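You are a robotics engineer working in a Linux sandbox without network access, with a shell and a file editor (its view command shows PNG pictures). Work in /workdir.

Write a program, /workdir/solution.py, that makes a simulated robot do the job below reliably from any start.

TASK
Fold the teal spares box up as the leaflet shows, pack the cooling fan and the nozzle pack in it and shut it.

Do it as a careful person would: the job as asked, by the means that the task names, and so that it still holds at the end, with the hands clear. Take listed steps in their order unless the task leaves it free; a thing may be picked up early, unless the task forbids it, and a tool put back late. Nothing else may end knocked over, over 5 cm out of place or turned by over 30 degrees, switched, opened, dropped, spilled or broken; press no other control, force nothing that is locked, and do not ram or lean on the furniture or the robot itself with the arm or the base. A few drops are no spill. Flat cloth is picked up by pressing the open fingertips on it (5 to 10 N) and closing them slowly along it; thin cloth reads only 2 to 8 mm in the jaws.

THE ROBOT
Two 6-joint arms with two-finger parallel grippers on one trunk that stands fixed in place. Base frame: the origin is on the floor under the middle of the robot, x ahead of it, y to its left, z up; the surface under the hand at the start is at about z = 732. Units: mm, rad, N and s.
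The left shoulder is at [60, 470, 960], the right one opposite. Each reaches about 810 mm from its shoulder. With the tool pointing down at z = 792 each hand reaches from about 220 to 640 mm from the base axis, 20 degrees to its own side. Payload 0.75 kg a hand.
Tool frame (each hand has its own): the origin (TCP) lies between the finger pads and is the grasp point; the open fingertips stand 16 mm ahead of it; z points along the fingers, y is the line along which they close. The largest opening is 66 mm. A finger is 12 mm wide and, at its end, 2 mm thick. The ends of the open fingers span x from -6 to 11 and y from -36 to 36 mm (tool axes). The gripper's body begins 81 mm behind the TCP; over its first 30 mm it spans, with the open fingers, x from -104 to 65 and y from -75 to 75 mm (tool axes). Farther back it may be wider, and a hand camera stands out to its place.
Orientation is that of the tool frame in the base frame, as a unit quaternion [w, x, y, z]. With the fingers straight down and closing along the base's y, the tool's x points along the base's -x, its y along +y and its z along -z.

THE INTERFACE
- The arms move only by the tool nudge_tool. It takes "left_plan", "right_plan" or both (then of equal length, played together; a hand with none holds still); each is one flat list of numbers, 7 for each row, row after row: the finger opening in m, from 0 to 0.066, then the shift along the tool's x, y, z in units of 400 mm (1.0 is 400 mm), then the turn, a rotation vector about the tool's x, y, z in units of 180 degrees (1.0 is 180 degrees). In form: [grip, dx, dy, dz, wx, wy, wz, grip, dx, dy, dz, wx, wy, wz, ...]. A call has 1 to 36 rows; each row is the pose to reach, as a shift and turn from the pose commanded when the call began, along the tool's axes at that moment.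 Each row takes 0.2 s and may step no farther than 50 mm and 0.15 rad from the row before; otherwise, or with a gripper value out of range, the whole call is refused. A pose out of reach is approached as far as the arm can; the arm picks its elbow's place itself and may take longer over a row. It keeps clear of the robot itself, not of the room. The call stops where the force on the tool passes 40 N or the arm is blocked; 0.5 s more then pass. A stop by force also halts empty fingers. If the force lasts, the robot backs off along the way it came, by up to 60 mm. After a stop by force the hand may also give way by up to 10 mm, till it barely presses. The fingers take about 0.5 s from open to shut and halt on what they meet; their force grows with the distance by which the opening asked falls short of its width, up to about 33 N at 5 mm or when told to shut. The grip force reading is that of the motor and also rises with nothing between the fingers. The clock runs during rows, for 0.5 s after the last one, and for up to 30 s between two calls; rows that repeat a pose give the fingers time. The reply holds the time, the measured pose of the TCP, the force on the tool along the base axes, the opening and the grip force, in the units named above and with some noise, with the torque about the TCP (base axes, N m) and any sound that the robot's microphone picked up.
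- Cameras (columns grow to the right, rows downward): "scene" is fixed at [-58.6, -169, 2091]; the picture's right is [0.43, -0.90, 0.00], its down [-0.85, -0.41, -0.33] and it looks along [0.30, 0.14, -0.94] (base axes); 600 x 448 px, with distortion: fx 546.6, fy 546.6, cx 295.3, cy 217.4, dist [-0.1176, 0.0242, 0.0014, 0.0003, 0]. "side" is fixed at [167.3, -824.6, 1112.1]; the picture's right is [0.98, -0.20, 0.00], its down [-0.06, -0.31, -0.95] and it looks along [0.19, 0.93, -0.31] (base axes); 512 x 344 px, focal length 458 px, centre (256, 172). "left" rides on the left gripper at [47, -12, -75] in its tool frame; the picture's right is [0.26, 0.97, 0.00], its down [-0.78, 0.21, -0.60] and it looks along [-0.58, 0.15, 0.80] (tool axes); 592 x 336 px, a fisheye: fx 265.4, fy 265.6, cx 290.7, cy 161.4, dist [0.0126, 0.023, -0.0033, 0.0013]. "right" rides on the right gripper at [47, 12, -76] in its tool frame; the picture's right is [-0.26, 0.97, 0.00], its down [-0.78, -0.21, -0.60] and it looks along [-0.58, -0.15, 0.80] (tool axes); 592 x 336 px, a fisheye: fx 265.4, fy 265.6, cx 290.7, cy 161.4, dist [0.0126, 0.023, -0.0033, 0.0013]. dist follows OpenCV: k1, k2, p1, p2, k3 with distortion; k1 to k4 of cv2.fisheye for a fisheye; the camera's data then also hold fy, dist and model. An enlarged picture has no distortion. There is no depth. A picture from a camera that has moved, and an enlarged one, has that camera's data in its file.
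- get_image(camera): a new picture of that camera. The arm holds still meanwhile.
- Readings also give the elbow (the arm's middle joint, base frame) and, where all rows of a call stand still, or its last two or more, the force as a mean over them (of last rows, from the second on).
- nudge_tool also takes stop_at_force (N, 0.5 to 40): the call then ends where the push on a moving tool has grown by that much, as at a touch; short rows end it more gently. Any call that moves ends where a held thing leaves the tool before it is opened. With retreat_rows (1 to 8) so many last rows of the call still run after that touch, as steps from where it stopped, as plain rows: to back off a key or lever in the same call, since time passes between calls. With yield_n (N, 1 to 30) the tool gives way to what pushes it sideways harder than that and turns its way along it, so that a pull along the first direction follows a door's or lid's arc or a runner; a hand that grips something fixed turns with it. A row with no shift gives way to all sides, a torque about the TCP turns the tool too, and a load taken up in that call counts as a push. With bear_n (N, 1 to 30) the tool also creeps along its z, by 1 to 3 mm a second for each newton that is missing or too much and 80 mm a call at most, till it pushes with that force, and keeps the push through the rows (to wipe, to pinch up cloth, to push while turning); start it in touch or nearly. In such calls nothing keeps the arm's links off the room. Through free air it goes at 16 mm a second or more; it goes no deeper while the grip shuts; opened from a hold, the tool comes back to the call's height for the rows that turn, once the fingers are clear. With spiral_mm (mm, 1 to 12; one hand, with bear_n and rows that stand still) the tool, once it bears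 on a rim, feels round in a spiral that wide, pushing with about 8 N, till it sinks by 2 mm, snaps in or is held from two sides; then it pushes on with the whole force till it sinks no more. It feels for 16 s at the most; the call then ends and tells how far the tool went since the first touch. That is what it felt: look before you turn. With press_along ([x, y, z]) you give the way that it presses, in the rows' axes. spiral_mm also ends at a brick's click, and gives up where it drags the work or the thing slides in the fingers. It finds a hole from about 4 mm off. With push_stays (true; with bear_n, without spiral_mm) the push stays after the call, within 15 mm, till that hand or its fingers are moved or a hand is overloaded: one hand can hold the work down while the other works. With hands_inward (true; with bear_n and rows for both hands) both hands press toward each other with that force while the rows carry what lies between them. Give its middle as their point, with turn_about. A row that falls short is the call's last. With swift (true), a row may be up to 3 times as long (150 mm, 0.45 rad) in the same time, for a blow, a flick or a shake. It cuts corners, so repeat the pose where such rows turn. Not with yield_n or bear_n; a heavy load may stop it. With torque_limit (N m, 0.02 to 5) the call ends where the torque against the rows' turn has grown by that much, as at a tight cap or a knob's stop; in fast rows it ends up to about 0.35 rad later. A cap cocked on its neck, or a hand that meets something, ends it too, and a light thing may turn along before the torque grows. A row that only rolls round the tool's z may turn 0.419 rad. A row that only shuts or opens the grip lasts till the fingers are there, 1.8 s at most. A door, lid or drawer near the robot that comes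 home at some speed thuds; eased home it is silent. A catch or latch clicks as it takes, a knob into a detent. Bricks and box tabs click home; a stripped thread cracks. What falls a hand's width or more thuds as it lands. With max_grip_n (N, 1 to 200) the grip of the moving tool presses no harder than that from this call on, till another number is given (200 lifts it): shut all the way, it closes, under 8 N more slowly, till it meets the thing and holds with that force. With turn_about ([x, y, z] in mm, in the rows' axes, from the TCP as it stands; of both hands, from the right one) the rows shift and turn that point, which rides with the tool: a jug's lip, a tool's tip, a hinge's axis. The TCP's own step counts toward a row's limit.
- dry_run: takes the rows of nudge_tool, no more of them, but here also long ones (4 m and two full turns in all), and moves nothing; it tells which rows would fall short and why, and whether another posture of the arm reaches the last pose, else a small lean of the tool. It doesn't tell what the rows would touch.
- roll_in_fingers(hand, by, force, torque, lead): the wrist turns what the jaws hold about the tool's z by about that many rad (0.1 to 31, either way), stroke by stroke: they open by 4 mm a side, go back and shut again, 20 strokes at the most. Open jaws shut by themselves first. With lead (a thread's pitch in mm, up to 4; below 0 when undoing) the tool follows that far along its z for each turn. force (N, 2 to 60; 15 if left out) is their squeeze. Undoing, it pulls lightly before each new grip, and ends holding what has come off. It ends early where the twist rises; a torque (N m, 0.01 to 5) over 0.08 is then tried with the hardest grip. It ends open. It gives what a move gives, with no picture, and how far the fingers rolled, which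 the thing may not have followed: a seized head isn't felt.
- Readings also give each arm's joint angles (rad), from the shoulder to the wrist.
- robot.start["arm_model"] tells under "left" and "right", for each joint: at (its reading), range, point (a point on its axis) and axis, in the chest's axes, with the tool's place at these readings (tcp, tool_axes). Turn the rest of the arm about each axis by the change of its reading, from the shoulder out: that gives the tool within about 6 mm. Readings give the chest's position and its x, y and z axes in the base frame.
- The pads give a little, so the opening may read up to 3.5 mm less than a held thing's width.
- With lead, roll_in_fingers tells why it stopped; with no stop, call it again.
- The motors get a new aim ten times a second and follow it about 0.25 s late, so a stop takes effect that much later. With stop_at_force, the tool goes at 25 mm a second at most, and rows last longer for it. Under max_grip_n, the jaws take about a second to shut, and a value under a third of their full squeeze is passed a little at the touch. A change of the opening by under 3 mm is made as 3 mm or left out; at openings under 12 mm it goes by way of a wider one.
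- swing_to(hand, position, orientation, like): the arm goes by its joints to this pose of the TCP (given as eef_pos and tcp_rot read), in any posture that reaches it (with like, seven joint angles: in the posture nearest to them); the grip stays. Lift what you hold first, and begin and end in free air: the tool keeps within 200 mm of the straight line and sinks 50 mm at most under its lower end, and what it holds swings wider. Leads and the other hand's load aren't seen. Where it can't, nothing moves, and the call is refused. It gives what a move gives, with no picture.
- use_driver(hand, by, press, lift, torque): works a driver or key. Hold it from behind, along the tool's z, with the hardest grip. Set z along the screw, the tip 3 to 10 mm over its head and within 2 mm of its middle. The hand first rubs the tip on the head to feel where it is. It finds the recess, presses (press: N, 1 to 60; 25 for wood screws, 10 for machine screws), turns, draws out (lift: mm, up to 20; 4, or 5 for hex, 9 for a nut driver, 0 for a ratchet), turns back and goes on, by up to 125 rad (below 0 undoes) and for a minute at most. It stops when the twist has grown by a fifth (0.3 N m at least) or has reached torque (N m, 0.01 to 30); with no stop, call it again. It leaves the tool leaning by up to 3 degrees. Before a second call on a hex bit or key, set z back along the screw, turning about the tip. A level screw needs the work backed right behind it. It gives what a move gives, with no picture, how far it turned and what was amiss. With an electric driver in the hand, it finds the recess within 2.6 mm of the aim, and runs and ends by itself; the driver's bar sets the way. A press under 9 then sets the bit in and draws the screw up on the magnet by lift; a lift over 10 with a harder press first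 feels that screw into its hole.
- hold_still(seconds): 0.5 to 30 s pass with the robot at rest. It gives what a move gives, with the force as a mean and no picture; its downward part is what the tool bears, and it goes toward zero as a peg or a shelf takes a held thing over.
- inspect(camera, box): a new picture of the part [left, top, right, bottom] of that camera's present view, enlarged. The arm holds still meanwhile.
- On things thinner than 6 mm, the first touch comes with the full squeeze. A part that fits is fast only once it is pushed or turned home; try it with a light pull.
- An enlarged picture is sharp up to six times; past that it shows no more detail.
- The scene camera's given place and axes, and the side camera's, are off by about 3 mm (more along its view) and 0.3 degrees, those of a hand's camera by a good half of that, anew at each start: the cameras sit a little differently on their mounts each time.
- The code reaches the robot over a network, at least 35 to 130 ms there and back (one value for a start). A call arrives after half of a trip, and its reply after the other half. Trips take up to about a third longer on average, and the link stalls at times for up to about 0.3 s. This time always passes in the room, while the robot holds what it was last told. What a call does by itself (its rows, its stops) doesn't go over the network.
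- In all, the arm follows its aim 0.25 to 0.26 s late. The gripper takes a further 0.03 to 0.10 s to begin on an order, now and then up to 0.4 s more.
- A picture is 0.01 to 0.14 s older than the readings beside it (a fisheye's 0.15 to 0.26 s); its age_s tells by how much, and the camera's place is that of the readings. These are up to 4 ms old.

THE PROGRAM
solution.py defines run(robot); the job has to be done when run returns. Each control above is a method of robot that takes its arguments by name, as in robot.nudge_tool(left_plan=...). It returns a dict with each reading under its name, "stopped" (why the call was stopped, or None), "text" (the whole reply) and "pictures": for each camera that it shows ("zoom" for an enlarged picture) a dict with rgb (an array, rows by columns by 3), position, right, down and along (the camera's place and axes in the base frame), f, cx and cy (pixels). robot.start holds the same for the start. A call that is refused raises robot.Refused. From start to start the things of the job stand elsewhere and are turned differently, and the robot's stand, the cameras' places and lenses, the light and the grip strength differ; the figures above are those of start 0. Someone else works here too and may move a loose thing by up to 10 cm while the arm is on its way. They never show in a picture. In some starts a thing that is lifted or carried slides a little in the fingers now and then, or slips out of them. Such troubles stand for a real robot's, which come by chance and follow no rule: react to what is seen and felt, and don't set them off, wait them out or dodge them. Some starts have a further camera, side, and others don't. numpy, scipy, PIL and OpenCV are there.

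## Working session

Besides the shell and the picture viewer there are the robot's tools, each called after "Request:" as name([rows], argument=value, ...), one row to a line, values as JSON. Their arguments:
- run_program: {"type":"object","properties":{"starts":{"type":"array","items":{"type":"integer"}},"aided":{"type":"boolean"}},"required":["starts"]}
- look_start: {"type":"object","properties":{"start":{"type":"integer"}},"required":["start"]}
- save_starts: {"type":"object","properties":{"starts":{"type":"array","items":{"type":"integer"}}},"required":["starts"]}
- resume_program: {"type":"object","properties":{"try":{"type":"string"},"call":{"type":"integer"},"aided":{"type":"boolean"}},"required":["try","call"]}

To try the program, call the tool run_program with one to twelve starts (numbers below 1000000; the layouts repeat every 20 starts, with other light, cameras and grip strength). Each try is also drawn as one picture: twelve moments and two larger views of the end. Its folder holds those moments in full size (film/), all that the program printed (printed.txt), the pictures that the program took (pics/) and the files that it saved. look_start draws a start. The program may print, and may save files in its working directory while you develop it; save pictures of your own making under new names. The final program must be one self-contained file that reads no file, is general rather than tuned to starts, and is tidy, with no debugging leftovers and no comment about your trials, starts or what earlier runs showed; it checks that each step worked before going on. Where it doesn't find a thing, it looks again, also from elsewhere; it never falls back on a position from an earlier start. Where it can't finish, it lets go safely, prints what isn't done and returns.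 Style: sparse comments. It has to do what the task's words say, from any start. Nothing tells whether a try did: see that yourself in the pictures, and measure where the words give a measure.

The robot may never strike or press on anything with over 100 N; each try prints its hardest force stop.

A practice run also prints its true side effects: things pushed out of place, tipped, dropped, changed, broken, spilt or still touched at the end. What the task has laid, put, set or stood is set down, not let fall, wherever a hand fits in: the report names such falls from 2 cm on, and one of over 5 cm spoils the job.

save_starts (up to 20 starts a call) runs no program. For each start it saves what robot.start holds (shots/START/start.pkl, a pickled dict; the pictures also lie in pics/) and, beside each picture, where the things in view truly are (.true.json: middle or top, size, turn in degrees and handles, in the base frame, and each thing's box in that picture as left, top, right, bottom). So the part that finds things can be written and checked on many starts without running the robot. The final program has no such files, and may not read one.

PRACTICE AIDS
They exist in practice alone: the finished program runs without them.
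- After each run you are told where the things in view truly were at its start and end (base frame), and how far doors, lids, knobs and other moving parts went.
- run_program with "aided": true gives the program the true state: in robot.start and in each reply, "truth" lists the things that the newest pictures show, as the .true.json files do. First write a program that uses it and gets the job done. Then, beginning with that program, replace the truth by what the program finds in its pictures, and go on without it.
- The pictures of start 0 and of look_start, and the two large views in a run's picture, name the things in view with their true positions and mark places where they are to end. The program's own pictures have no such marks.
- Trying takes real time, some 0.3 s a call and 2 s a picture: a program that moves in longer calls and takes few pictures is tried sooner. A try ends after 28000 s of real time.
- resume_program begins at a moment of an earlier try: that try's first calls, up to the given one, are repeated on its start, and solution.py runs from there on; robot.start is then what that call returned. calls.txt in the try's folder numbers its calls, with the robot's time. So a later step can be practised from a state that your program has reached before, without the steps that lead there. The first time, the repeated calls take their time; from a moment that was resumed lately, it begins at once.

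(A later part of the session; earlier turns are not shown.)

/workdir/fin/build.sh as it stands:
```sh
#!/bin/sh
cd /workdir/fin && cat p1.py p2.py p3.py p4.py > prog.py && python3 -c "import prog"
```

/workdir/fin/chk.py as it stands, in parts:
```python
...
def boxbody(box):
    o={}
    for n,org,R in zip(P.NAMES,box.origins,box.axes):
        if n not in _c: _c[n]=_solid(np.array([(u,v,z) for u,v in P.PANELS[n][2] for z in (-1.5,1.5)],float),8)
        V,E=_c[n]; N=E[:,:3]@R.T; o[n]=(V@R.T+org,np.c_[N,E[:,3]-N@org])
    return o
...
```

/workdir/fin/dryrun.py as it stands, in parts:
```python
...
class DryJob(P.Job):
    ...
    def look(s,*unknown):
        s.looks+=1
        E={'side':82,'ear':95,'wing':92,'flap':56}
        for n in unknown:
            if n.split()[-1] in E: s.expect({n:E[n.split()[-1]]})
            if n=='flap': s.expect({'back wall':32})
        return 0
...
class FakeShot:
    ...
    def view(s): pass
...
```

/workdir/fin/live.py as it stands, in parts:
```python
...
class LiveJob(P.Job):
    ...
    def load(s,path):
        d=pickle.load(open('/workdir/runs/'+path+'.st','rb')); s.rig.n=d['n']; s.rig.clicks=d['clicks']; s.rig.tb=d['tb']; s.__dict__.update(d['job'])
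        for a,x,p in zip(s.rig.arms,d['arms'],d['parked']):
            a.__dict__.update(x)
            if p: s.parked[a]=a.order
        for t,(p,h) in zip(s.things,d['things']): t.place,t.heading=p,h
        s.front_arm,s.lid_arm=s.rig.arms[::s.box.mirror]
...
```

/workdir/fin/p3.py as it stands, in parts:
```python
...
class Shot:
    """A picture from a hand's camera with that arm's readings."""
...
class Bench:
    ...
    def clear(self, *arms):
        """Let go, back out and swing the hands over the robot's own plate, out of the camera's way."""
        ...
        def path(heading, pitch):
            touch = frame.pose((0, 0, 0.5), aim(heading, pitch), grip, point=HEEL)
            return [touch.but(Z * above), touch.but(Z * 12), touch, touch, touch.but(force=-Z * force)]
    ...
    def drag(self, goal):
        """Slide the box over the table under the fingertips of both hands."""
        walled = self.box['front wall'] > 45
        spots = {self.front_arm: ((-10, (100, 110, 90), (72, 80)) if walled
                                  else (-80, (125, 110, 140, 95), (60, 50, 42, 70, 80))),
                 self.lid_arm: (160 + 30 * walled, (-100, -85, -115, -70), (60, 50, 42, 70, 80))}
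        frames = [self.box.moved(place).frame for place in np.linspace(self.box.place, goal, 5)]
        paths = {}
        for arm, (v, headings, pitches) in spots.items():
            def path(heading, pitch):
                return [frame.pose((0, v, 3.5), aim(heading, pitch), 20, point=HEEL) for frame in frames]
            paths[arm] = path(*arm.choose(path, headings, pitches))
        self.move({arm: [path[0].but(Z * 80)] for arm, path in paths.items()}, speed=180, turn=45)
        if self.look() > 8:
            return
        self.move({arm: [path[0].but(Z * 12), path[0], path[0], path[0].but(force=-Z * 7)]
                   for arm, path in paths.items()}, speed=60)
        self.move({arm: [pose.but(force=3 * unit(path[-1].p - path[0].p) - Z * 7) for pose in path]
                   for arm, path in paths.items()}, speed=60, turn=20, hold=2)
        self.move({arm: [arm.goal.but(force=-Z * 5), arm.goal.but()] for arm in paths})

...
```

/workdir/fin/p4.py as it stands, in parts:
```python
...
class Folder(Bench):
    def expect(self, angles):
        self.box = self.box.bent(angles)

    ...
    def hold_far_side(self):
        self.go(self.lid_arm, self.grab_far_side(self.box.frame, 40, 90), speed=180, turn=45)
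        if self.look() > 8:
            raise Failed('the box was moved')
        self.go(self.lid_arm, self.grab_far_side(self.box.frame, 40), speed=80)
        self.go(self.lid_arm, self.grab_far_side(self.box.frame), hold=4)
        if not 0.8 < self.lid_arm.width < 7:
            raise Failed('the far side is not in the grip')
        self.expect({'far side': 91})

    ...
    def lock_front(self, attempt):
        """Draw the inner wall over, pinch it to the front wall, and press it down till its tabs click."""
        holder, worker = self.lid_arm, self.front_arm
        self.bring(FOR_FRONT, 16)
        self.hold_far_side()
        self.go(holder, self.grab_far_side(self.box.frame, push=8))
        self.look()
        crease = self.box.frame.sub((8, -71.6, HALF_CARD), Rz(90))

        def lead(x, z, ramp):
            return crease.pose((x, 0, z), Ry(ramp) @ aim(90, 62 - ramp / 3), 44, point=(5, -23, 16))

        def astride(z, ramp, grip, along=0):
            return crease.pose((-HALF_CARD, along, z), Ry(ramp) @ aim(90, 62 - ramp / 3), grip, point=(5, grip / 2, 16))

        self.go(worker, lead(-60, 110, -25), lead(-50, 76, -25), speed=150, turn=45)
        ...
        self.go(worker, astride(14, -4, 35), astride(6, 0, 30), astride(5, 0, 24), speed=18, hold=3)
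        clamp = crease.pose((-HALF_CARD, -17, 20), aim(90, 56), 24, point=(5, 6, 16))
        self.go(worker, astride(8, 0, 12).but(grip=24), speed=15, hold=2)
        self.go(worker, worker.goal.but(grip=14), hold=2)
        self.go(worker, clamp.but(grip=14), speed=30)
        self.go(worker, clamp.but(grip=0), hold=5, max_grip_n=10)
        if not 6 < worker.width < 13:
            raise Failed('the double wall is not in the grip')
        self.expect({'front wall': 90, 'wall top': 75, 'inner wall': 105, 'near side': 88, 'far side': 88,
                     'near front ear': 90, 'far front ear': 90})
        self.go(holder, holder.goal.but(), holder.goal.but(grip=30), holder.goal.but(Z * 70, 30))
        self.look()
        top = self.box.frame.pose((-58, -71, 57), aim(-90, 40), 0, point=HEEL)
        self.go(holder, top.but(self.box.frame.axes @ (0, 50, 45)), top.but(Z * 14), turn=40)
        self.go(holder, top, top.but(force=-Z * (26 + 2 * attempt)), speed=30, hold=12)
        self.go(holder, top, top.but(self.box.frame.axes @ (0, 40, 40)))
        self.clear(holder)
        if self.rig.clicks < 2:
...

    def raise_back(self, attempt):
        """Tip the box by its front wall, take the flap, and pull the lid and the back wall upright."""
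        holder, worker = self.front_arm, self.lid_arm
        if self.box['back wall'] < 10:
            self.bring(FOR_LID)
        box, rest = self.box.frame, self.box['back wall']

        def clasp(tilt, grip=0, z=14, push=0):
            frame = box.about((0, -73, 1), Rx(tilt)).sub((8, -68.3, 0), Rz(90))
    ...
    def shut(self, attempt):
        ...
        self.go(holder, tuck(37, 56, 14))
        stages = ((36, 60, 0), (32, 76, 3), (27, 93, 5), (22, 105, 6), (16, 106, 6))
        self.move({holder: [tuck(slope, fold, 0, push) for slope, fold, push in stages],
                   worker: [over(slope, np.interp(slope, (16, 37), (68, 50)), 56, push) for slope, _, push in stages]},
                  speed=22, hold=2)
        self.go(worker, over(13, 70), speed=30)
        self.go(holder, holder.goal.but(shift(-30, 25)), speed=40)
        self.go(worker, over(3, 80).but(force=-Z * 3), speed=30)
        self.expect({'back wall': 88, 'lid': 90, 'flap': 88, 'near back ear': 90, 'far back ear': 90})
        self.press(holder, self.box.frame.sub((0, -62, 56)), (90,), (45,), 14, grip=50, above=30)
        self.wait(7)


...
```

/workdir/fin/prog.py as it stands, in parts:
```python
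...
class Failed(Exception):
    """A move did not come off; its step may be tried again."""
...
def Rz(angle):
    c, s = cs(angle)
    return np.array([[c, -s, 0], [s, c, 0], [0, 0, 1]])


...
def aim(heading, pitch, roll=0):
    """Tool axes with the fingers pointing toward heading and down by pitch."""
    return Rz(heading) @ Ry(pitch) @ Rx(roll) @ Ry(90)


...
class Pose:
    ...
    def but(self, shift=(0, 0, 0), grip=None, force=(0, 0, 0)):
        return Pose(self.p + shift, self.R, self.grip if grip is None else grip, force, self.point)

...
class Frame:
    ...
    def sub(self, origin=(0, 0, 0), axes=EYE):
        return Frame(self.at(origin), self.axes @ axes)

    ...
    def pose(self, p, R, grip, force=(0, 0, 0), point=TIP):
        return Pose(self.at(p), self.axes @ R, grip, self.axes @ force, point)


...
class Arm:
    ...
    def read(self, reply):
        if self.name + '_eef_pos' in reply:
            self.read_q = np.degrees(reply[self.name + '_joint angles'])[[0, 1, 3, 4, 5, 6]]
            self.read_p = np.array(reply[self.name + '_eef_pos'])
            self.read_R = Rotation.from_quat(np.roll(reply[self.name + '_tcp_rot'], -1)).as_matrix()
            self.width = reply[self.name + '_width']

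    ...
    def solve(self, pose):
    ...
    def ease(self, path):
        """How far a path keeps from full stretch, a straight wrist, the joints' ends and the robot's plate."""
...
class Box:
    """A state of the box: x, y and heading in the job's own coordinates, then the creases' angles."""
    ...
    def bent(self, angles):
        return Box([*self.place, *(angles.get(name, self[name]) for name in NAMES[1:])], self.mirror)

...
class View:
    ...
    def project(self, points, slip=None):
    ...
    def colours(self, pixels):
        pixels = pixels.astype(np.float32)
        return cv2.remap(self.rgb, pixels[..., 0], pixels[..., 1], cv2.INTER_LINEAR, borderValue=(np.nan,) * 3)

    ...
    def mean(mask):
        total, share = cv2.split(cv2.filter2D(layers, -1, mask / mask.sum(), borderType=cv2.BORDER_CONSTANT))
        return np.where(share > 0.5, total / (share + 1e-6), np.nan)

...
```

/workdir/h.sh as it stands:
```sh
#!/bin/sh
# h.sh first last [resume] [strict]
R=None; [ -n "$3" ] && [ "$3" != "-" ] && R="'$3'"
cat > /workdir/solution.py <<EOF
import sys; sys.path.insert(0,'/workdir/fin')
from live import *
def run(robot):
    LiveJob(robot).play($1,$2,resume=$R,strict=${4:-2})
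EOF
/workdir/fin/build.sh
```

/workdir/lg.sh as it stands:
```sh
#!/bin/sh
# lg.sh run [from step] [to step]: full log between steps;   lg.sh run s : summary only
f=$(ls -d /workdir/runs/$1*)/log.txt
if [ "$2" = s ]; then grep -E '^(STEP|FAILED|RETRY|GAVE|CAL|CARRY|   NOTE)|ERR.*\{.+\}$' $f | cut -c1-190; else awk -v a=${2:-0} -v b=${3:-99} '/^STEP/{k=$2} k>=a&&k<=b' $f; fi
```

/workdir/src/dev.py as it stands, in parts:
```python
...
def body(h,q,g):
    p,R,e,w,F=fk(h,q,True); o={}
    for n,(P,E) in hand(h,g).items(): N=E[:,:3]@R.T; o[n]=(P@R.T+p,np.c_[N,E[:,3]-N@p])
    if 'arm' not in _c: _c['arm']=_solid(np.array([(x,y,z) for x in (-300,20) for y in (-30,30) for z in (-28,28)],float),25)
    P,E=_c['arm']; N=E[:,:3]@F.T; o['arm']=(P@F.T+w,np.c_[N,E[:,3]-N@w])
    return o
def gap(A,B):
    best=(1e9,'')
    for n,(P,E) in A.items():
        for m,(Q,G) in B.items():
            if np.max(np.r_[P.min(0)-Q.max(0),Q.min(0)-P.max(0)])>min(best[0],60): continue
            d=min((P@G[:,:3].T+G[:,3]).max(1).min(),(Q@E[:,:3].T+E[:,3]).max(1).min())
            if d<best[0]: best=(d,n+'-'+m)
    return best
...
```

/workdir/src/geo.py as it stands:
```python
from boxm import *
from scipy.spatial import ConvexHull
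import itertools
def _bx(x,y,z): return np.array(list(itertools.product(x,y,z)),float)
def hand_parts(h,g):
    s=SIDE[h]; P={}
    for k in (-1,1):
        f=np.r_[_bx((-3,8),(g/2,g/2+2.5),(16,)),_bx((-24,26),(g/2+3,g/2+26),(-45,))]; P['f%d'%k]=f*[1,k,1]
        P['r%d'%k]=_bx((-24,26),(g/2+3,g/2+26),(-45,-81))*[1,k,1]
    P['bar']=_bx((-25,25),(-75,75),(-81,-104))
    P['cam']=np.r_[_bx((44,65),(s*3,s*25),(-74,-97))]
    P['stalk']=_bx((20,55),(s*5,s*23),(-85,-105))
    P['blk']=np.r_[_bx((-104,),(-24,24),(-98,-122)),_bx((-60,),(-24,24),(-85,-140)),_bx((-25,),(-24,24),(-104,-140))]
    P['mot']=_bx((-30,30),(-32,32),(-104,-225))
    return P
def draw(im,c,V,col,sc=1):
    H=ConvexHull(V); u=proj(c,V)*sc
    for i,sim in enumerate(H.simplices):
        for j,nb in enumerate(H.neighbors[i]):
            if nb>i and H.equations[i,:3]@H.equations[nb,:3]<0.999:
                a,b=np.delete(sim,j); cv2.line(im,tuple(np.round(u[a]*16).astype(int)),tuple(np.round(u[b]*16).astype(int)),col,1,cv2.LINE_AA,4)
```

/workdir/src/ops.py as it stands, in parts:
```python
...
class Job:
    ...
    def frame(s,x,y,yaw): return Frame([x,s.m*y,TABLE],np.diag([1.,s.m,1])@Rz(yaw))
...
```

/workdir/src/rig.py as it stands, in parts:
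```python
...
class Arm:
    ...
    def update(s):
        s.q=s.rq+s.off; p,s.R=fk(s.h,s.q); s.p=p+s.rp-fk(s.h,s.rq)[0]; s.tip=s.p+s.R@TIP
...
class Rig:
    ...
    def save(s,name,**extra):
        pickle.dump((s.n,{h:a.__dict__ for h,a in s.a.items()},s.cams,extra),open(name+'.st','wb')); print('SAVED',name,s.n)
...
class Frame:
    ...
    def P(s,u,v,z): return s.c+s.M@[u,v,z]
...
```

```bash
cd /workdir; ./lg.sh 048 | cut -c1-170
```

```text
STEP 9 lock the inner wall call 222 real 0
   223 hold_far_side:963 [413.6  18.3 168.1]   B* e[1,1,-2] f[5,6,0] w40
LOOK 224 lock_front:1004/hold_far_side:964 [413.4  18.7 167.4] sup 0.89 moved 0.2 cpu 0.5 {} ERR [-0.2  0.4 -0.7] {}
   225 hold_far_side:966 [413.6  18.3 168.1]   B* e[2,1,-2] f[3,5,1] w40
   226 hold_far_side:967 [412.   18.6 167.9]  fs=92 B* e[1,0,-1] f[-3,-3,0] w2
   227 lock_front:1005 [411.5  17.9 167.9]   B* e[2,1,-2] f[-4,-9,10] w2
LOOK 228 carry_out:1315/lock_front:1006 [411.4  18.1 167.1] sup 0.87 moved 3.3 cpu 0.4 {} ERR [-0.1  0.3 -0.7] {}
   229 lock_front:1015 [411.3  17.4 167.9]   F* e[1,-1,-3] f[4,-1,2] w43 B e[1,1,-2] f[-2,-7,11] w2
   230 lock_front:1016 [411.3  17.1 167.9]  fw=90 wt=66 iw=8 nfe=98 F* e[0,-2,2] f[6,-5,6] w43 B e[1,2,-2] f[-2,-5,10] w2
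   231 lock_front:1017 [411.4  16.8 168. ]  wt=71 iw=52 ns=87 nfe=93 F* e[-2,2,5] f[2,-1,6] w42 B e[1,2,-2] f[-2,-5,10] w2
   232 lock_front:1018 [411.9  14.9 168.5]  fw=89 wt=76 iw=88 nfe=90 ffe=90 F* e[-1,4,5] f[-3,5,-2] w25 B e[0,3,-3] f[-2,-4,10] w2
   233 lock_front:1020 [411.9  15.1 168.4]  iw=94 F* e[1,4,1] f[-5,6,-4] w25 B e[0,3,-3] f[-2,-4,10] w2
   NOTE 234 carry_out:1315/lock_front:1021 ['stopped in row 3 (left hand): the held thing left the tool; the commanded pose is now the measured one']
   235 lock_front:1021 [412.3  16.2 167.6]  wt=70 iw=107 F* e[2,2,1] f[-1,3,-2] w14 B e[1,3,-3] f[1,1,8] w2
   236 lock_front:1022 [410.7  18.  167.7]   F* e[0,0,-2] f[-5,5,-4] w14 B e[3,1,-2] f[6,4,8] w2
   237 lock_front:1023 [410.7  18.4 167.6]  iw=110 F* e[1,0,-1] f[-5,5,1] w9 B e[2,1,-2] f[4,2,10] w2
   238 lock_front:1028 [410.8  19.1 167.7]   F e[1,0,-1] f[-2,3,0] w9 B* e[0,2,-6] f[0,1,-2] w30
LOOK 239 carry_out:1315/lock_front:1029 [410.7  19.5 167. ] sup 0.93 moved 2.3 cpu 0.2 {} ERR [-0.2  0.4 -0.7] {'wt': 4, 'iw': -4}
   240 lock_front:1031 [410.8  19.3 167.7]   F e[1,0,-1] f[-2,1,0] w9 B* e[1,3,-4] f[4,6,2] w0
   241 lock_front:1032 [406.   17.2 166.3]  fw=90 F e[3,2,0] f[-2,4,-4] w9 B* e[5,3,-3] f[-5,-11,23] w0
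   242 lock_front:1033 [407.3  17.8 166.3]   F e[2,1,0] f[-2,1,0] w9 B* e[0,1,-4] f[-3,-5,-4] w0
   243 clear:718 [407.8  18.1 166.4]   F e[2,0,1] f[-1,1,-1] w9 B* e[0,2,-5] f[1,0,-2] w0
FAILED the tabs did not click
   245 clear:718 [389.1  39.7 166.2] 25 fw=88 wt=59 iw=91 fs=88 F* e[0,0,-5] f[-1,1,-4] w23
   NOTE 246 clear:719/swing:276 ['heard: thud']
LOOK 249 carry_out:1321 [299.4 175.7 198.9] sup 0.77 moved 264.2 cpu 1.8 {'fw': 49} ERR [ 1.3  1.2 -0.5] {'wt': 30, 'iw': 41}
RETRY 9 1
   250 drag:853 [298.2 174.5 199.4]  fw=49 wt=45 iw=64 ns=83 fs=81 F* e[2,-2,-3] f[2,-4,1] w19 B* e[2,1,-3] f[4,2,1] w20
LOOK 251 bring:868/drag:854 [299.4 175.8 198.9] sup 0.80 moved 0.1 cpu 0.3 {} ERR [ 1.2  1.3 -0.5] {'wt': 30, 'iw': 41}
   252 drag:856 [298.2 174.6 199.5]   F* e[1,-3,-1] f[0,2,10] w19 B* e[2,2,-2] f[0,-2,10] w20
   253 drag:858 [395.9  39.3 178.8]   F* e[-2,0,-1] f[4,-7,5] w20 B* e[1,6,-1] f[-3,-3,1] w20
   254 drag:860 [395.8  39.3 178.6]   F* e[-1,1,1] f[0,-1,-2] w19 B* e[0,2,2] f[2,0,-1] w20
   255 clear:718 [395.8  39.3 178.6]   F* e[0,-1,-1] f[0,-1,-3] w19 B e[-1,1,3] f[2,1,-3] w20
   257 clear:718 [395.9  39.3 178.6]   B* e[0,1,2] f[1,-1,-2] w20
LOOK 261 lock_front:1003/bring:870 [395.7  40.  178.1] sup 0.76 moved 212.7 cpu 1.0 {} ERR [-0.1  0.6 -0.6] {'wt': 30, 'iw': 41}
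   262 drag:853 [395.8  39.3 178.7]   F* e[0,-1,-2] f[5,-4,0] w19 B* e[1,2,-4] f[4,1,1] w20
LOOK 263 bring:868/drag:854 [395.7  39.9 178. ] sup 0.87 moved 0.2 cpu 0.4 {} ERR [-0.1  0.6 -0.6] {'wt': 30, 'iw': 41, 'nfe': 15}
   264 drag:856 [395.8  39.3 178.7]   F* e[1,-2,0] f[-3,4,8] w19 B* e[3,3,-2] f[0,0,12] w20
   265 drag:858 [407.9  22.9 172.8]   F* e[0,-1,0] f[6,-5,6] w20 B* e[1,4,-1] f[-5,-3,0] w20
   266 drag:860 [408.   22.8 172.8]   F* e[0,0,0] f[0,1,-2] w19 B* e[0,0,2] f[0,0,-2] w20
   267 clear:718 [408.2  22.7 172.7]   F* e[-1,-1,-1] f[1,0,-3] w19 B e[-2,0,3] f[0,1,-2] w20
   269 clear:718 [408.   22.8 172.8]   B* e[1,2,0] f[1,0,-3] w20
LOOK 271 lock_front:1003/bring:870 [407.   23.3 172.3] sup 0.75 moved 33.8 cpu 0.5 {} ERR [-1.1  0.5 -0.5] {'wt': 30, 'iw': 41, 'ns': -7, 'nfe': 15}
   272 hold_far_side:963 [408.1  22.8 172.7]   B* e[1,2,-1] f[5,5,0] w40
LOOK 273 lock_front:1004/hold_far_side:964 [407.5  23.1 172.2] sup 0.69 moved 0.8 cpu 0.4 {} ERR [-0.5  0.3 -0.6] {'wt': 30, 'iw': 41, 'ns': -7, 'nfe': 15}
   274 hold_far_side:966 [408.1  22.8 172.7]   B* e[-1,1,1] f[3,4,2] w40
   275 hold_far_side:967 [407.6  22.3 173.1]  fs=92 B* e[0,0,-1] f[0,0,2] w2
   276 lock_front:1005 [407.2  22.1 173. ]   B* e[0,1,-1] f[-6,-9,10] w2
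LOOK 277 carry_out:1315/lock_front:1006 [406.5  22.5 172.4] sup 0.68 moved 1.7 cpu 0.3 {} ERR [-0.6  0.5 -0.6] {'wt': 30, 'iw': 41, 'ns': -7, 'nfe': 17}
   278 lock_front:1015 [407.   21.7 172.9]   F* e[2,-1,-3] f[4,-1,2] w44 B e[0,1,-1] f[-5,-7,11] w2
   279 lock_front:1016 [407.5  20.8 172.7]  fw=60 wt=62 iw=53 ns=86 nfe=107 F* e[-1,2,9] f[10,-8,14] w44 B e[0,2,-1] f[-4,-6,12] w2
   NOTE 280 carry_out:1315/lock_front:1017 ['stopped in row 5 (left hand): the force on the tool passed its limit at 40 N (the readings are from after the stop); the comm
   280 lock_front:1017 [411.1  16.8 172.7]  fw=65 wt=65 ns=91 nfe=117 F* e[0,0,0] f[2,-2,8] w42 B e[0,0,0] f[1,3,5] w2
FAILED stopped in row 5 (left hand): the force on the tool passed its limit at 40 N (the readings are from after the stop); the commanded pose is now the measured one
   281 clear:718 [411.3  16.9 172.7]  fw=52 wt=47 iw=58 ns=84 nfe=96 F* e[0,-2,-4] f[-1,-1,-3] w41 B e[0,0,0] f[0,0,1] w2
   283 clear:718 [409.9  15.4 172.1]  fs=82 B* e[1,2,-5] f[1,1,-3] w18
LOOK 285 carry_out:1321 [409.1  15.9 171.5] sup 0.74 moved 9.1 cpu 0.9 {'fw': 53} ERR [-0.7  0.6 -0.5] {'wt': 28, 'iw': 47, 'ns': -8, 'nfe': 10}
RETRY 9 2
GAVE UP strict
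```

```bash
cd /workdir; ls runs/048_start6/ runs/048_start6/pics | head -60; python3 - <<'E'
import pickle,sys,glob
sys.path[:0]=['/workdir/fin','/workdir/src']
from PIL import Image
a=pickle.load(open('runs/044_start6/h006.pkl','rb'))['picture']['rgb']
fs=sorted(glob.glob('runs/044_start6/h0*.pkl')); print(fs)
ims=[Image.fromarray(pickle.load(open(f,'rb'))['picture']['rgb']) for f in fs[:4]]
M=Image.new('RGB',(592*2,336*2))
for i,im in enumerate(ims): M.paste(im,(592*(i%2),336*(i//2)))
M.save('v/a.png')
Image.fromarray(pickle.load(open('runs/044_start6/s035.pkl','rb'))['picture']['rgb']).resize((1200,896),Image.LANCZOS).save('v/b.png')
E
```

```text
runs/048_start6/:
calls.txt
film
film.png
log.txt
pics
printed.txt
s224.pkl
s228.pkl
s239.pkl
s247.pkl
s248.pkl
s249.pkl
s251.pkl
s259.pkl
s260.pkl
s261.pkl
s263.pkl
s271.pkl
s273.pkl
s277.pkl
s285.pkl
solution.py
st9.st

runs/048_start6/pics:
266_zoom.json
266_zoom.png
268_zoom.json
268_zoom.png
272_zoom.json
272_zoom.png
284_zoom.json
284_zoom.png
292_zoom.json
292_zoom.png
293_scene.json
293_scene.png
294_zoom.json
294_zoom.png
296_zoom.json
296_zoom.png
304_zoom.json
304_zoom.png
305_scene.json
305_scene.png
306_zoom.json
306_zoom.png
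308_zoom.json
308_zoom.png
316_zoom.json
316_zoom.png
318_zoom.json
318_zoom.png
323_zoom.json
323_zoom.png
331_zoom.json
331_zoom.png
['runs/044_start6/h006.pkl', 'runs/044_start6/h008.pkl', 'runs/044_start6/h010.pkl', 'runs/044_start6/h012.pkl', 'runs/044_start6/h014.pkl', 'runs/044_start6/h016.pkl', 'runs/044_start6/h021.pkl', 'runs/044_start6/h023.pkl', 'runs/044_start6/h025.pkl', 'runs/044_start6/h027.pkl', 'runs/044_start6/h029.pkl', 'runs/044_start6/h031.pkl', 'runs/044_start6/h042.pkl']
```

View /workdir/v/a.png

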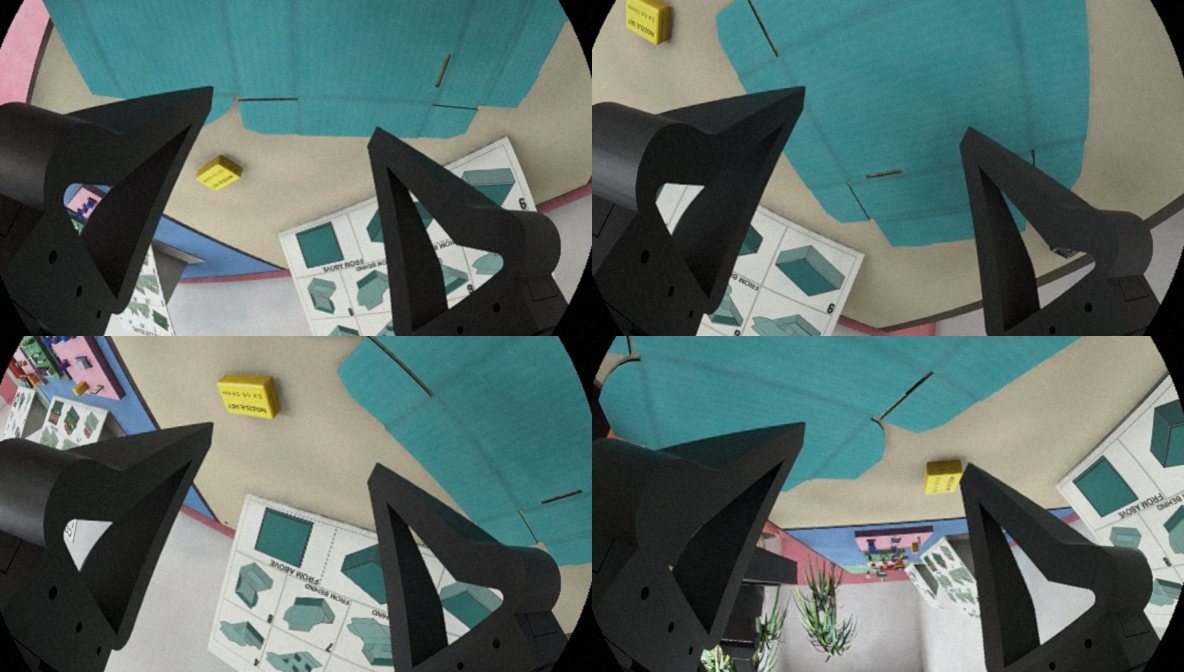

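```bash
cd /workdir; python3 - <<'E'
import pickle,sys,glob
sys.path[:0]=['/workdir/fin','/workdir/src']
import numpy as np, prog as P, cv2
from PIL import Image
st=pickle.load(open('runs/044_start6/st0.st','rb'))
start=pickle.load(open('shots/6/start.pkl','rb'))
arms={}
for x in st['arms']:
    a=P.Arm(x['name'],start); a.__dict__.update(x); arms[a.name]=a
out=[]
for f in sorted(glob.glob('runs/044_start6/h0*.pkl'))[:12]:
    d=pickle.load(open(f,'rb')); a=arms[d['arm']]
    s=P.Shot.__new__(P.Shot); s.picture=d['picture']; s.arm=a; s.reading=d['reading']; s.width=d['width']
    v=s.view(); box=d['tb']
    _,slip,sup=P.fit(v,box,np.r_[box.state,np.zeros(6)],np.r_[np.zeros(17),5,5,5,2,2,2],(6,3,3))
    u,w=np.meshgrid(np.arange(-95,95,.5),np.arange(-195,-50,.5))
    pts=box.frame.at(np.dstack([u,w,np.full(u.shape,3.)]))
    im=np.nan_to_num(v.colours(v.project(pts,slip))).astype(np.uint8)
    if (im.sum(2)>0).mean()>.3:
        for vv in (-71.6,-64.9,-182.7): cv2.line(im,(0,int((vv+195)*2)),(30,int((vv+195)*2)),(255,0,0)); cv2.line(im,(175,int((vv+195)*2)),(205,int((vv+195)*2)),(255,0,0))
        out.append(im); print(f,sup)
out=(out+[out[0]*0]*6)[:6]
Image.fromarray(np.vstack([np.hstack(out[:3]),np.hstack(out[3:])])).resize((1482,754),Image.LANCZOS).save('v/a.png')
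E
```

```text
runs/044_start6/h006.pkl 0.6820512820512821
runs/044_start6/h008.pkl 0.7058823529411765
runs/044_start6/h021.pkl 0.7842323651452282
runs/044_start6/h023.pkl 0.7865853658536586
runs/044_start6/h025.pkl 0.8241206030150754
runs/044_start6/h027.pkl 0.8925233644859814
```

View /workdir/v/a.png

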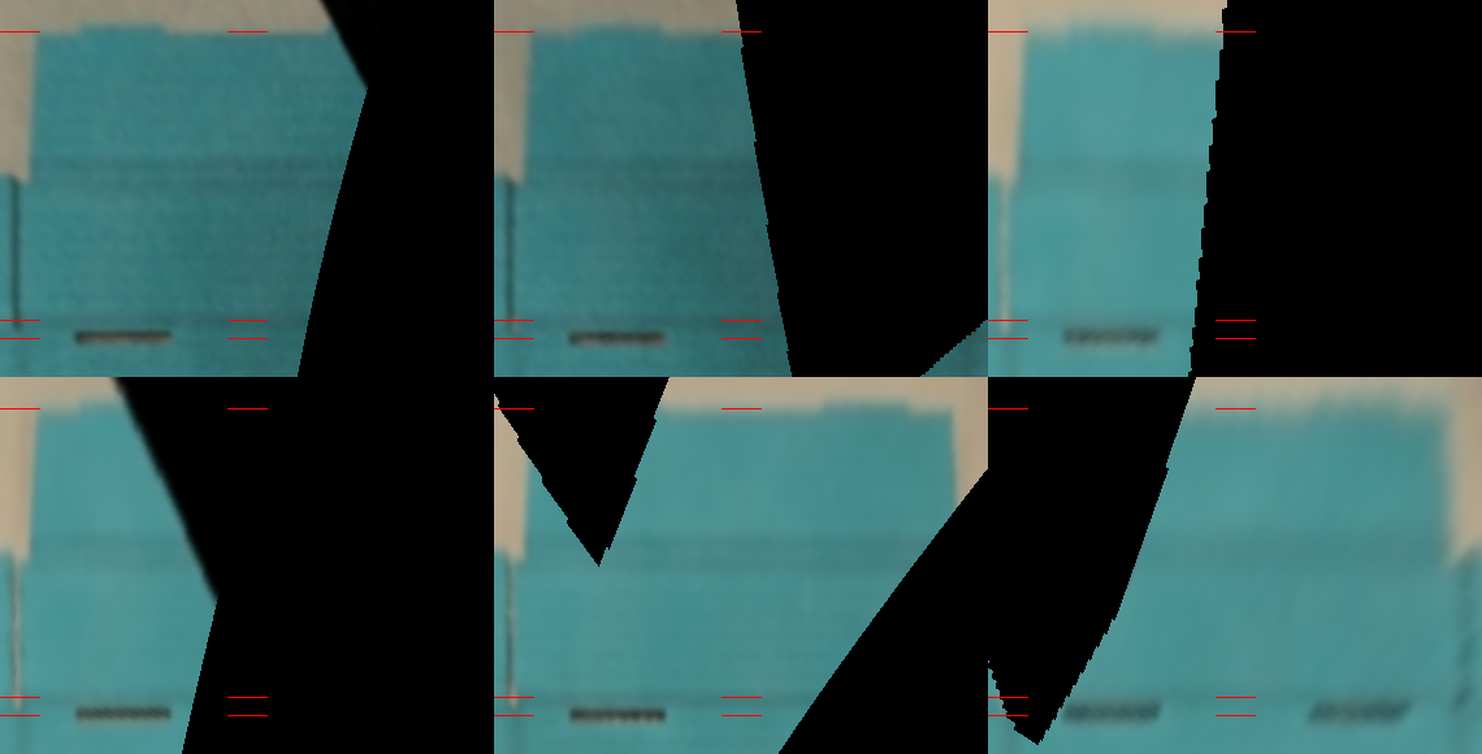

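```bash
cd /workdir; ls runs/048_start6/film; sed -n 236,250p runs/048_start6/calls.txt | cut -c1-200
```

```text
00_229s.png
01_256s.png
02_271s.png
03_308s.png
04_331s.png
05_370s.png
06_393s.png
07_438s.png
08_462s.png
09_513s.png
10_536s.png
11_581s.png
236 489.4 s nudge_tool
237 491.2 s nudge_tool
238 493.7 s nudge_tool
239 493.8 s inspect
240 496.0 s nudge_tool
241 500.7 s nudge_tool
242 503.3 s nudge_tool
243 505.2 s nudge_tool
244 507.0 s swing_to
245 510.2 s nudge_tool
246 512.4 s swing_to
247 512.5 s inspect
248 513.5 s get_image
249 513.8 s inspect
250 517.6 s nudge_tool
```

View /workdir/runs/048_start6/film.png

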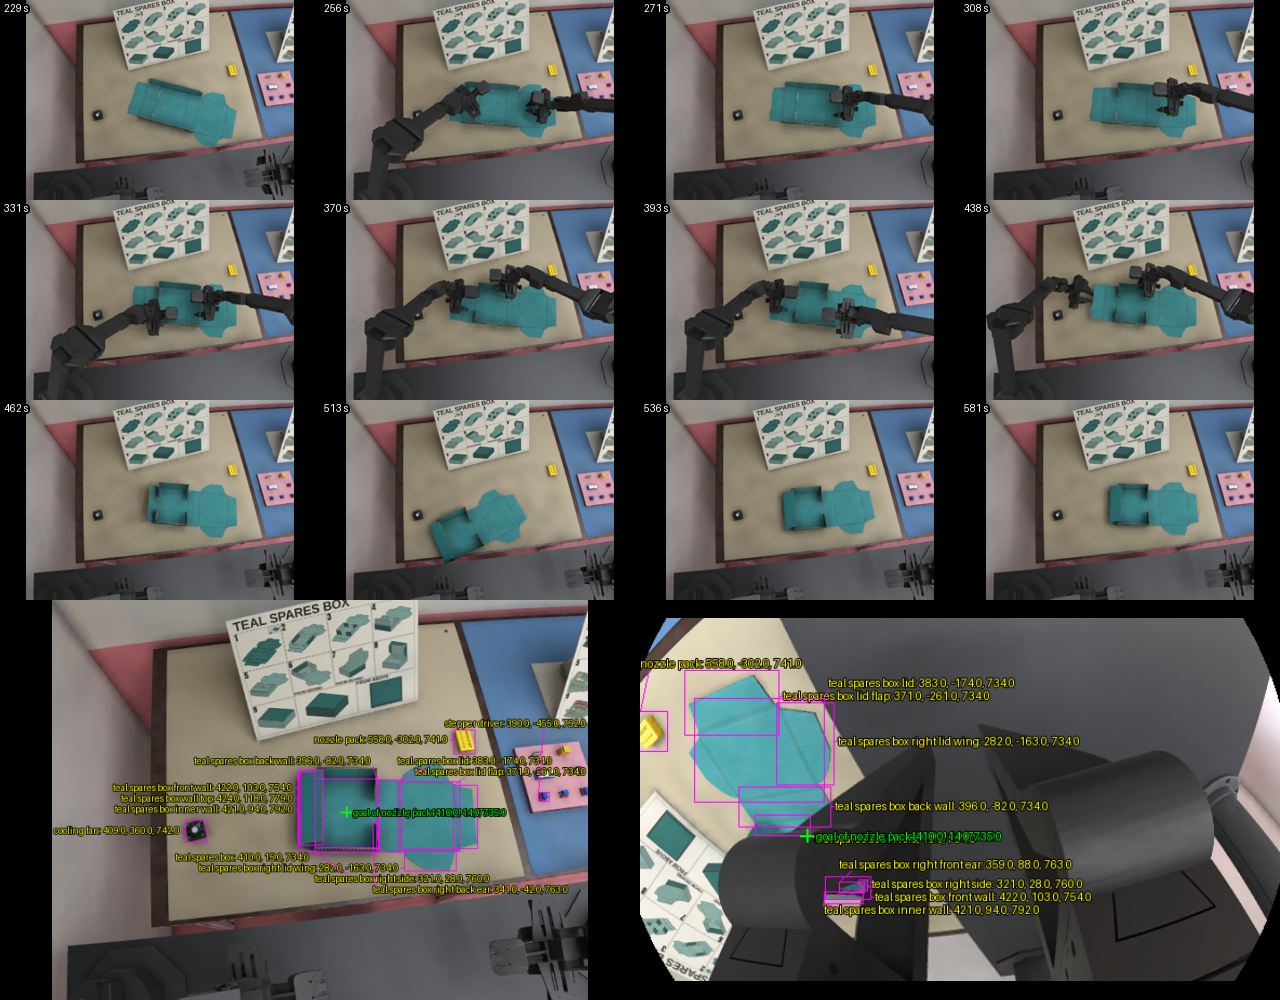

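```bash
cd /workdir/fin; cat > t2.py <<'E'
from chk import *
from dryrun import DryJob
import itertools
j=DryJob(12); F,B=j.rig.arms
A={'far side':88,'near side':88,'far front ear':90,'near front ear':90,'far back ear':95,'near back ear':95,'front wall':90,'wall top':75,'inner wall':105}
for pl0,(uf,pf,zf),(u,hd,pitch,roll) in itertools.product(((412,22,169),(412,-5,166)),((25,56,20),(30,52,26)),((-55,-90,50,0),(-65,-90,50,0),(-60,-90,56,0),(-60,-80,50,0),(-60,-90,62,0))):
    o=[]
    for d in ((0,0,0),(6,8,3),(-6,-8,-3)):
        box=P.Box(np.r_[np.add(pl0,d),np.zeros(14)],1).bent(A); bb=boxbody(box)
        f=box.frame.sub((uf,-71.6,1.5),P.Rz(90)).pose((-1.5,0,zf),P.aim(90,pf),9,point=(5,4.5,16))
        b=box.frame.pose((u,-64,58),P.aim(hd,pitch,roll),0)
        fb,b2=body('left',np.radians(F.solve(f)),9),body('right',np.radians(B.solve(b)),0)
        g=gap(fb,b2); o.append((F.ease([f]),B.ease([b,b.but(Z*20)]),g[0],gap({m:v for m,v in b2.items() if m[0]!='f'},bb)[0],gap(fb,{'s':bb['near side']})[0]))
    o=np.min(o,0)
    print(pl0,uf,pf,'|',u,hd,pitch,roll,o,g[1])
E
python3 t2.py; grep -n "def hand" -A8 ../src/dev.py
```

```text
(412, 22, 169) 25 56 | -55 -90 50 0 [ 5.   2.9 17.  27.5 10.5] blk-bar
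(412, 22, 169) 25 56 | -65 -90 50 0 [ 5.   0.8 17.  27.5 10.5] blk-bar
(412, 22, 169) 25 56 | -60 -90 56 0 [ 5.  -3.7  9.6 31.6 10.5] blk-bar
(412, 22, 169) 25 56 | -60 -80 50 0 [ 5.  -5.7 27.9 25.  10.5] blk-f1
(412, 22, 169) 25 56 | -60 -90 62 0 [  5.  -11.6   1.9  34.2  10.5] blk-bar
(412, 22, 169) 30 52 | -55 -90 50 0 [ 5.   2.9 20.9 27.5  8.1] blk-bar
(412, 22, 169) 30 52 | -65 -90 50 0 [ 5.   0.8 23.5 27.5  8.1] blk-bar
(412, 22, 169) 30 52 | -60 -90 56 0 [ 5.  -3.7 16.7 31.6  8.1] blk-bar
(412, 22, 169) 30 52 | -60 -80 50 0 [ 5.  -5.7 28.6 25.   8.1] blk-bar
(412, 22, 169) 30 52 | -60 -90 62 0 [  5.  -11.6   9.7  34.2   8.1] blk-bar
(412, -5, 166) 25 56 | -55 -90 50 0 [ 5.   5.  17.  27.5 10.5] blk-bar
(412, -5, 166) 25 56 | -65 -90 50 0 [ 5.   5.  17.  27.5 10.5] blk-bar
(412, -5, 166) 25 56 | -60 -90 56 0 [ 5.   5.   9.6 31.6 10.5] blk-bar
(412, -5, 166) 25 56 | -60 -80 50 0 [ 5.   4.6 29.1 25.  10.5] blk-f1
(412, -5, 166) 25 56 | -60 -90 62 0 [ 5.   0.1  1.9 45.7 10.5] blk-bar
(412, -5, 166) 30 52 | -55 -90 50 0 [ 5.   5.  20.9 27.5  8.1] blk-bar
(412, -5, 166) 30 52 | -65 -90 50 0 [ 5.   5.  23.5 27.5  8.1] blk-bar
(412, -5, 166) 30 52 | -60 -90 56 0 [ 5.   5.  16.7 31.6  8.1] blk-bar
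(412, -5, 166) 30 52 | -60 -80 50 0 [ 5.   4.6 28.6 25.   8.1] blk-bar
(412, -5, 166) 30 52 | -60 -90 62 0 [ 5.   0.1  9.7 45.7  8.1] blk-bar
11:def hand(h,g):
12-    k=(h,round(g/2))
13-    if k not in _c: _c[k]={n:_solid(V) for n,V in hand_parts(h,g).items()}
14-    return _c[k]
15-def body(h,q,g):
16-    p,R,e,w,F=fk(h,q,True); o={}
17-    for n,(P,E) in hand(h,g).items(): N=E[:,:3]@R.T; o[n]=(P@R.T+p,np.c_[N,E[:,3]-N@p])
18-    if 'arm' not in _c: _c['arm']=_solid(np.array([(x,y,z) for x in (-300,20) for y in (-30,30) for z in (-28,28)],float),25)
19-    P,E=_c['arm']; N=E[:,:3]@F.T; o['arm']=(P@F.T+w,np.c_[N,E[:,3]-N@w])
```

```bash
cd /workdir/fin; python3 - <<'E'
s=open('p4.py').read()
a=s.index("        crease = self.box.frame.sub((8, -71.6, HALF_CARD), Rz(90))")
b=s.index("    def raise_back")
s=s[:a]+'''        face = self.box.frame.sub((8, -71.6 - HALF_CARD, HALF_CARD), Rz(90))

        def astride(x, z, ramp, grip):
            return face.pose((x, 0, z), Ry(ramp) @ aim(90, 62 - ramp / 3), grip, point=(5, grip / 2, 16))

        narrow = [(-99, 91, -25, 44), (-89, 57, -25, 44), (-34, 57, -25, 44), (-18, 55, -22, 44), (-11, 47, -20, 44)]
        wide = [(-68, 91, -35, 66), (-56, 36, -35, 66), (0, 36, -35, 66)]
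        approach = [astride(*pose) for pose in (wide if self.box['inner wall'] > 25 else narrow)]
        clamp = face.pose((0, -20, 22), aim(90, 54), 14, point=(5, 5, 16))
        self.go(worker, *approach[:2], speed=150, turn=45)
        self.go(worker, *approach[2:], speed=50)
        self.go(worker, astride(0, 38, -16, 42), astride(0, 24, -10, 42), speed=40)
        self.go(worker, astride(0, 14, -4, 35), astride(0, 6, 0, 30), astride(0, 5, 0, 24), speed=18, hold=3)
        self.go(worker, astride(0, 8, 0, 12).but(grip=24), speed=15, hold=2)
        self.go(worker, worker.goal.but(grip=14), hold=2)
        self.go(worker, clamp, speed=30)
        self.go(worker, clamp.but(grip=0), hold=5, max_grip_n=10)
        self.expect({'front wall': 90, 'wall top': 72, 'inner wall': 108, 'near side': 88, 'far side': 88,
                     'near front ear': 90, 'far front ear': 90})
        self.go(holder, holder.goal.but(), holder.goal.but(grip=30), holder.goal.but(Z * 70, 30))
        for inward in (0, 2.5, -2.5):
            if self.rig.clicks >= 2 or not 6 < worker.width < 13:
                break
            self.look()
            edge = self.box.frame.sub((-58, -65 + inward, 58))
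            touch = edge.pose((0, 0, 0), aim(-90, 50), 0)
            aside = touch.but(edge.axes @ (0, 45, 40))
            self.go(holder, aside, touch.but(Z * 12), turn=40)
            self.go(holder, touch, touch.but(force=edge.axes @ (0, -2, -26)), speed=30, hold=8)
            self.go(holder, touch, aside)
        self.clear(holder)
        self.go(worker, clamp.but(grip=24), hold=3, max_grip_n=200)
        self.go(worker, astride(0, 24, -10, 42), *(astride(*pose) for pose in wide[::-1]), speed=70)
        if self.rig.clicks < 2:
            self.expect({'wall top': 46, 'inner wall': 60})
            raise Failed('the tabs did not click')
        self.expect({'wall top': 90, 'inner wall': 90, 'near side': 90, 'far side': 90})

'''+s[b:]
open('p4.py','w').write(s)
E
cd ..; ./h.sh 9 10 047_start6 2; cd fin; python3 dryrun.py 12 2>&1 | grep -e lock_front -e Could | grep -v 'inner wall'
```

```text
(no output)
```

Request:
resume_program(try="047_start6", call=222, aided=true)

```text
start 6: the program ran to its end; ended at 616 s after 73 calls; force stops 0; side effects: none; picture: runs/049_start6/film.png
truly, at the start (base frame, mm): teal spares box middle [407.0, 112.0, 733.0], turned 146.0 degrees; cooling fan middle [409.0, 360.0, 742.0], turned 99.0 degrees; teal spares box inside top [406.0, 110.0, 735.0], turned 146.0 degrees; nozzle pack middle [479.0, -149.0, 741.0], turned -84.0 degrees; teal spares box left lid wing middle [383.0, -107.0, 733.0], turned to 0.0 degrees (shut 90.0, open 0.0); teal spares box lid middle [300.0, -47.0, 733.0], turned to -0.0 degrees (shut 90.0, open 0.0); teal spares box back wall middle [352.0, 30.0, 733.0], turned to -0.0 degrees (shut 90.0, open 0.0); teal spares box left back ear middle [446.0, -32.0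, 733.0], turned to 0.0 degrees (shut 90.0, open 0.0); teal spares box lid flap middle [251.0, -121.0, 733.0], turned to 0.0 degrees (shut 90.0, open 0.0); teal spares box right lid wing middle [214.0, 7.0, 733.0], turned to 0.0 degrees (shut 90.0, open 0.0); teal spares box right back ear middle [258.0, 94.0, 733.0], turned to 0.0 degrees (shut 90.0, open 0.0); teal spares box left side middle [501.0, 48.0, 733.0], turned to -0.0 degrees (shut 90.0, open 0.0); teal spares box right front ear middle [367.0, 256.0, 733.0], turned to -0.0 degrees (shut 90.0, open 0.0); teal spares box inner wall middle [495.0, 242.0, 733.0], turned to -0.0 degrees (shut 90.0, open 0.0); teal spares box wall top middle [478.0, 218.0, 733.0], turned to -0.0 degrees (shut 90.0, open 0.0); teal spares box front wall middle [461.0, 193.0, 733.0], turned to -0.0 degrees (shut 90.0, open 0.0)
truly, at the end (base frame, mm): teal spares box middle [414.0, -1.0, 733.0], turned -177.0 degrees; cooling fan middle [409.0, 360.0, 742.0], turned 99.0 degrees; teal spares box inside top [415.0, -3.0, 735.0], turned -177.0 degrees; nozzle pack middle [558.0, -302.0, 741.0], turned -179.0 degrees; teal spares box right lid wing middle [322.0, -171.0, 814.0], turned to 0.2 degrees (shut 90.0, open 0.0); teal spares box lid flap middle [428.0, -229.0, 870.0], turned to 1.4 degrees (shut 90.0, open 0.0); teal spares box right front ear middle [353.0, 64.0, 761.0], turned to 89.6 degrees (shut 90.0, open 0.0); teal spares box right back ear middle [361.0, -70.0, 761.0], turned to 94.4 degrees (shut 90.0, open 0.0); teal spares box lid middle [424.0, -163.0, 812.0], turned to -0.2 degrees (shut 90.0, open 0.0); teal spares box right side middle [328.0, -6.0, 760.0], turned to 88.8 degrees (shut 90.0, open 0.0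); teal spares box wall top middle [410.0, 67.0, 787.0], turned to 79.1 degrees (shut 90.0, open 0.0); teal spares box front wall middle [410.0, 71.0, 760.0], turned to 89.6 degrees (shut 90.0, open 0.0); teal spares box back wall middle [420.0, -92.0, 751.0], turned to 40.9 degrees (shut 90.0, open 0.0); teal spares box inner wall middle [411.0, 64.0, 762.0], turned to 100.0 degrees (shut 90.0, open 0.0); stepper driver middle [390.0, -455.0, 752.0], turned -90.0 degrees
truly, parts that move: teal spares box left lid wing turns from 90 (shut) to 0 (open) degrees: 0 at the start, 0 to 1.1 on the way, 1 at the end; teal spares box lid turns from 90 (shut) to 0 (open) degrees: -0 at the start, -0.2 to 11.6 on the way, -0.2 at the end; teal spares box back wall turns from 90 (shut) to 0 (open) degrees: -0 at the start, -1.2 to 90.6 on the way, 40.9 at the end; teal spares box left back ear turns from 90 (shut) to 0 (open) degrees: 0 at the start, 0 to 96.1 on the way, 95.6 at the end; teal spares box lid flap turns from 90 (shut) to 0 (open) degrees: 0 at the start, -10.5 to 6.7 on the way, 1.4 at the end; teal spares box right lid wing turns from 90 (shut) to 0 (open) degrees: 0 at the start, 0 to 0.2 on the way, 0.2 at the end; teal spares box right back ear turns from 90 (shut) to 0 (open) degrees: 0 at the start, 0 to 95 on the way, 94.4 at the end; teal spares box left side turns from 90 (shut) to 0 (open) degrees: -0 at the start, -0 to 92 on the way, 91 at the end
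done up to 10 real 122
```

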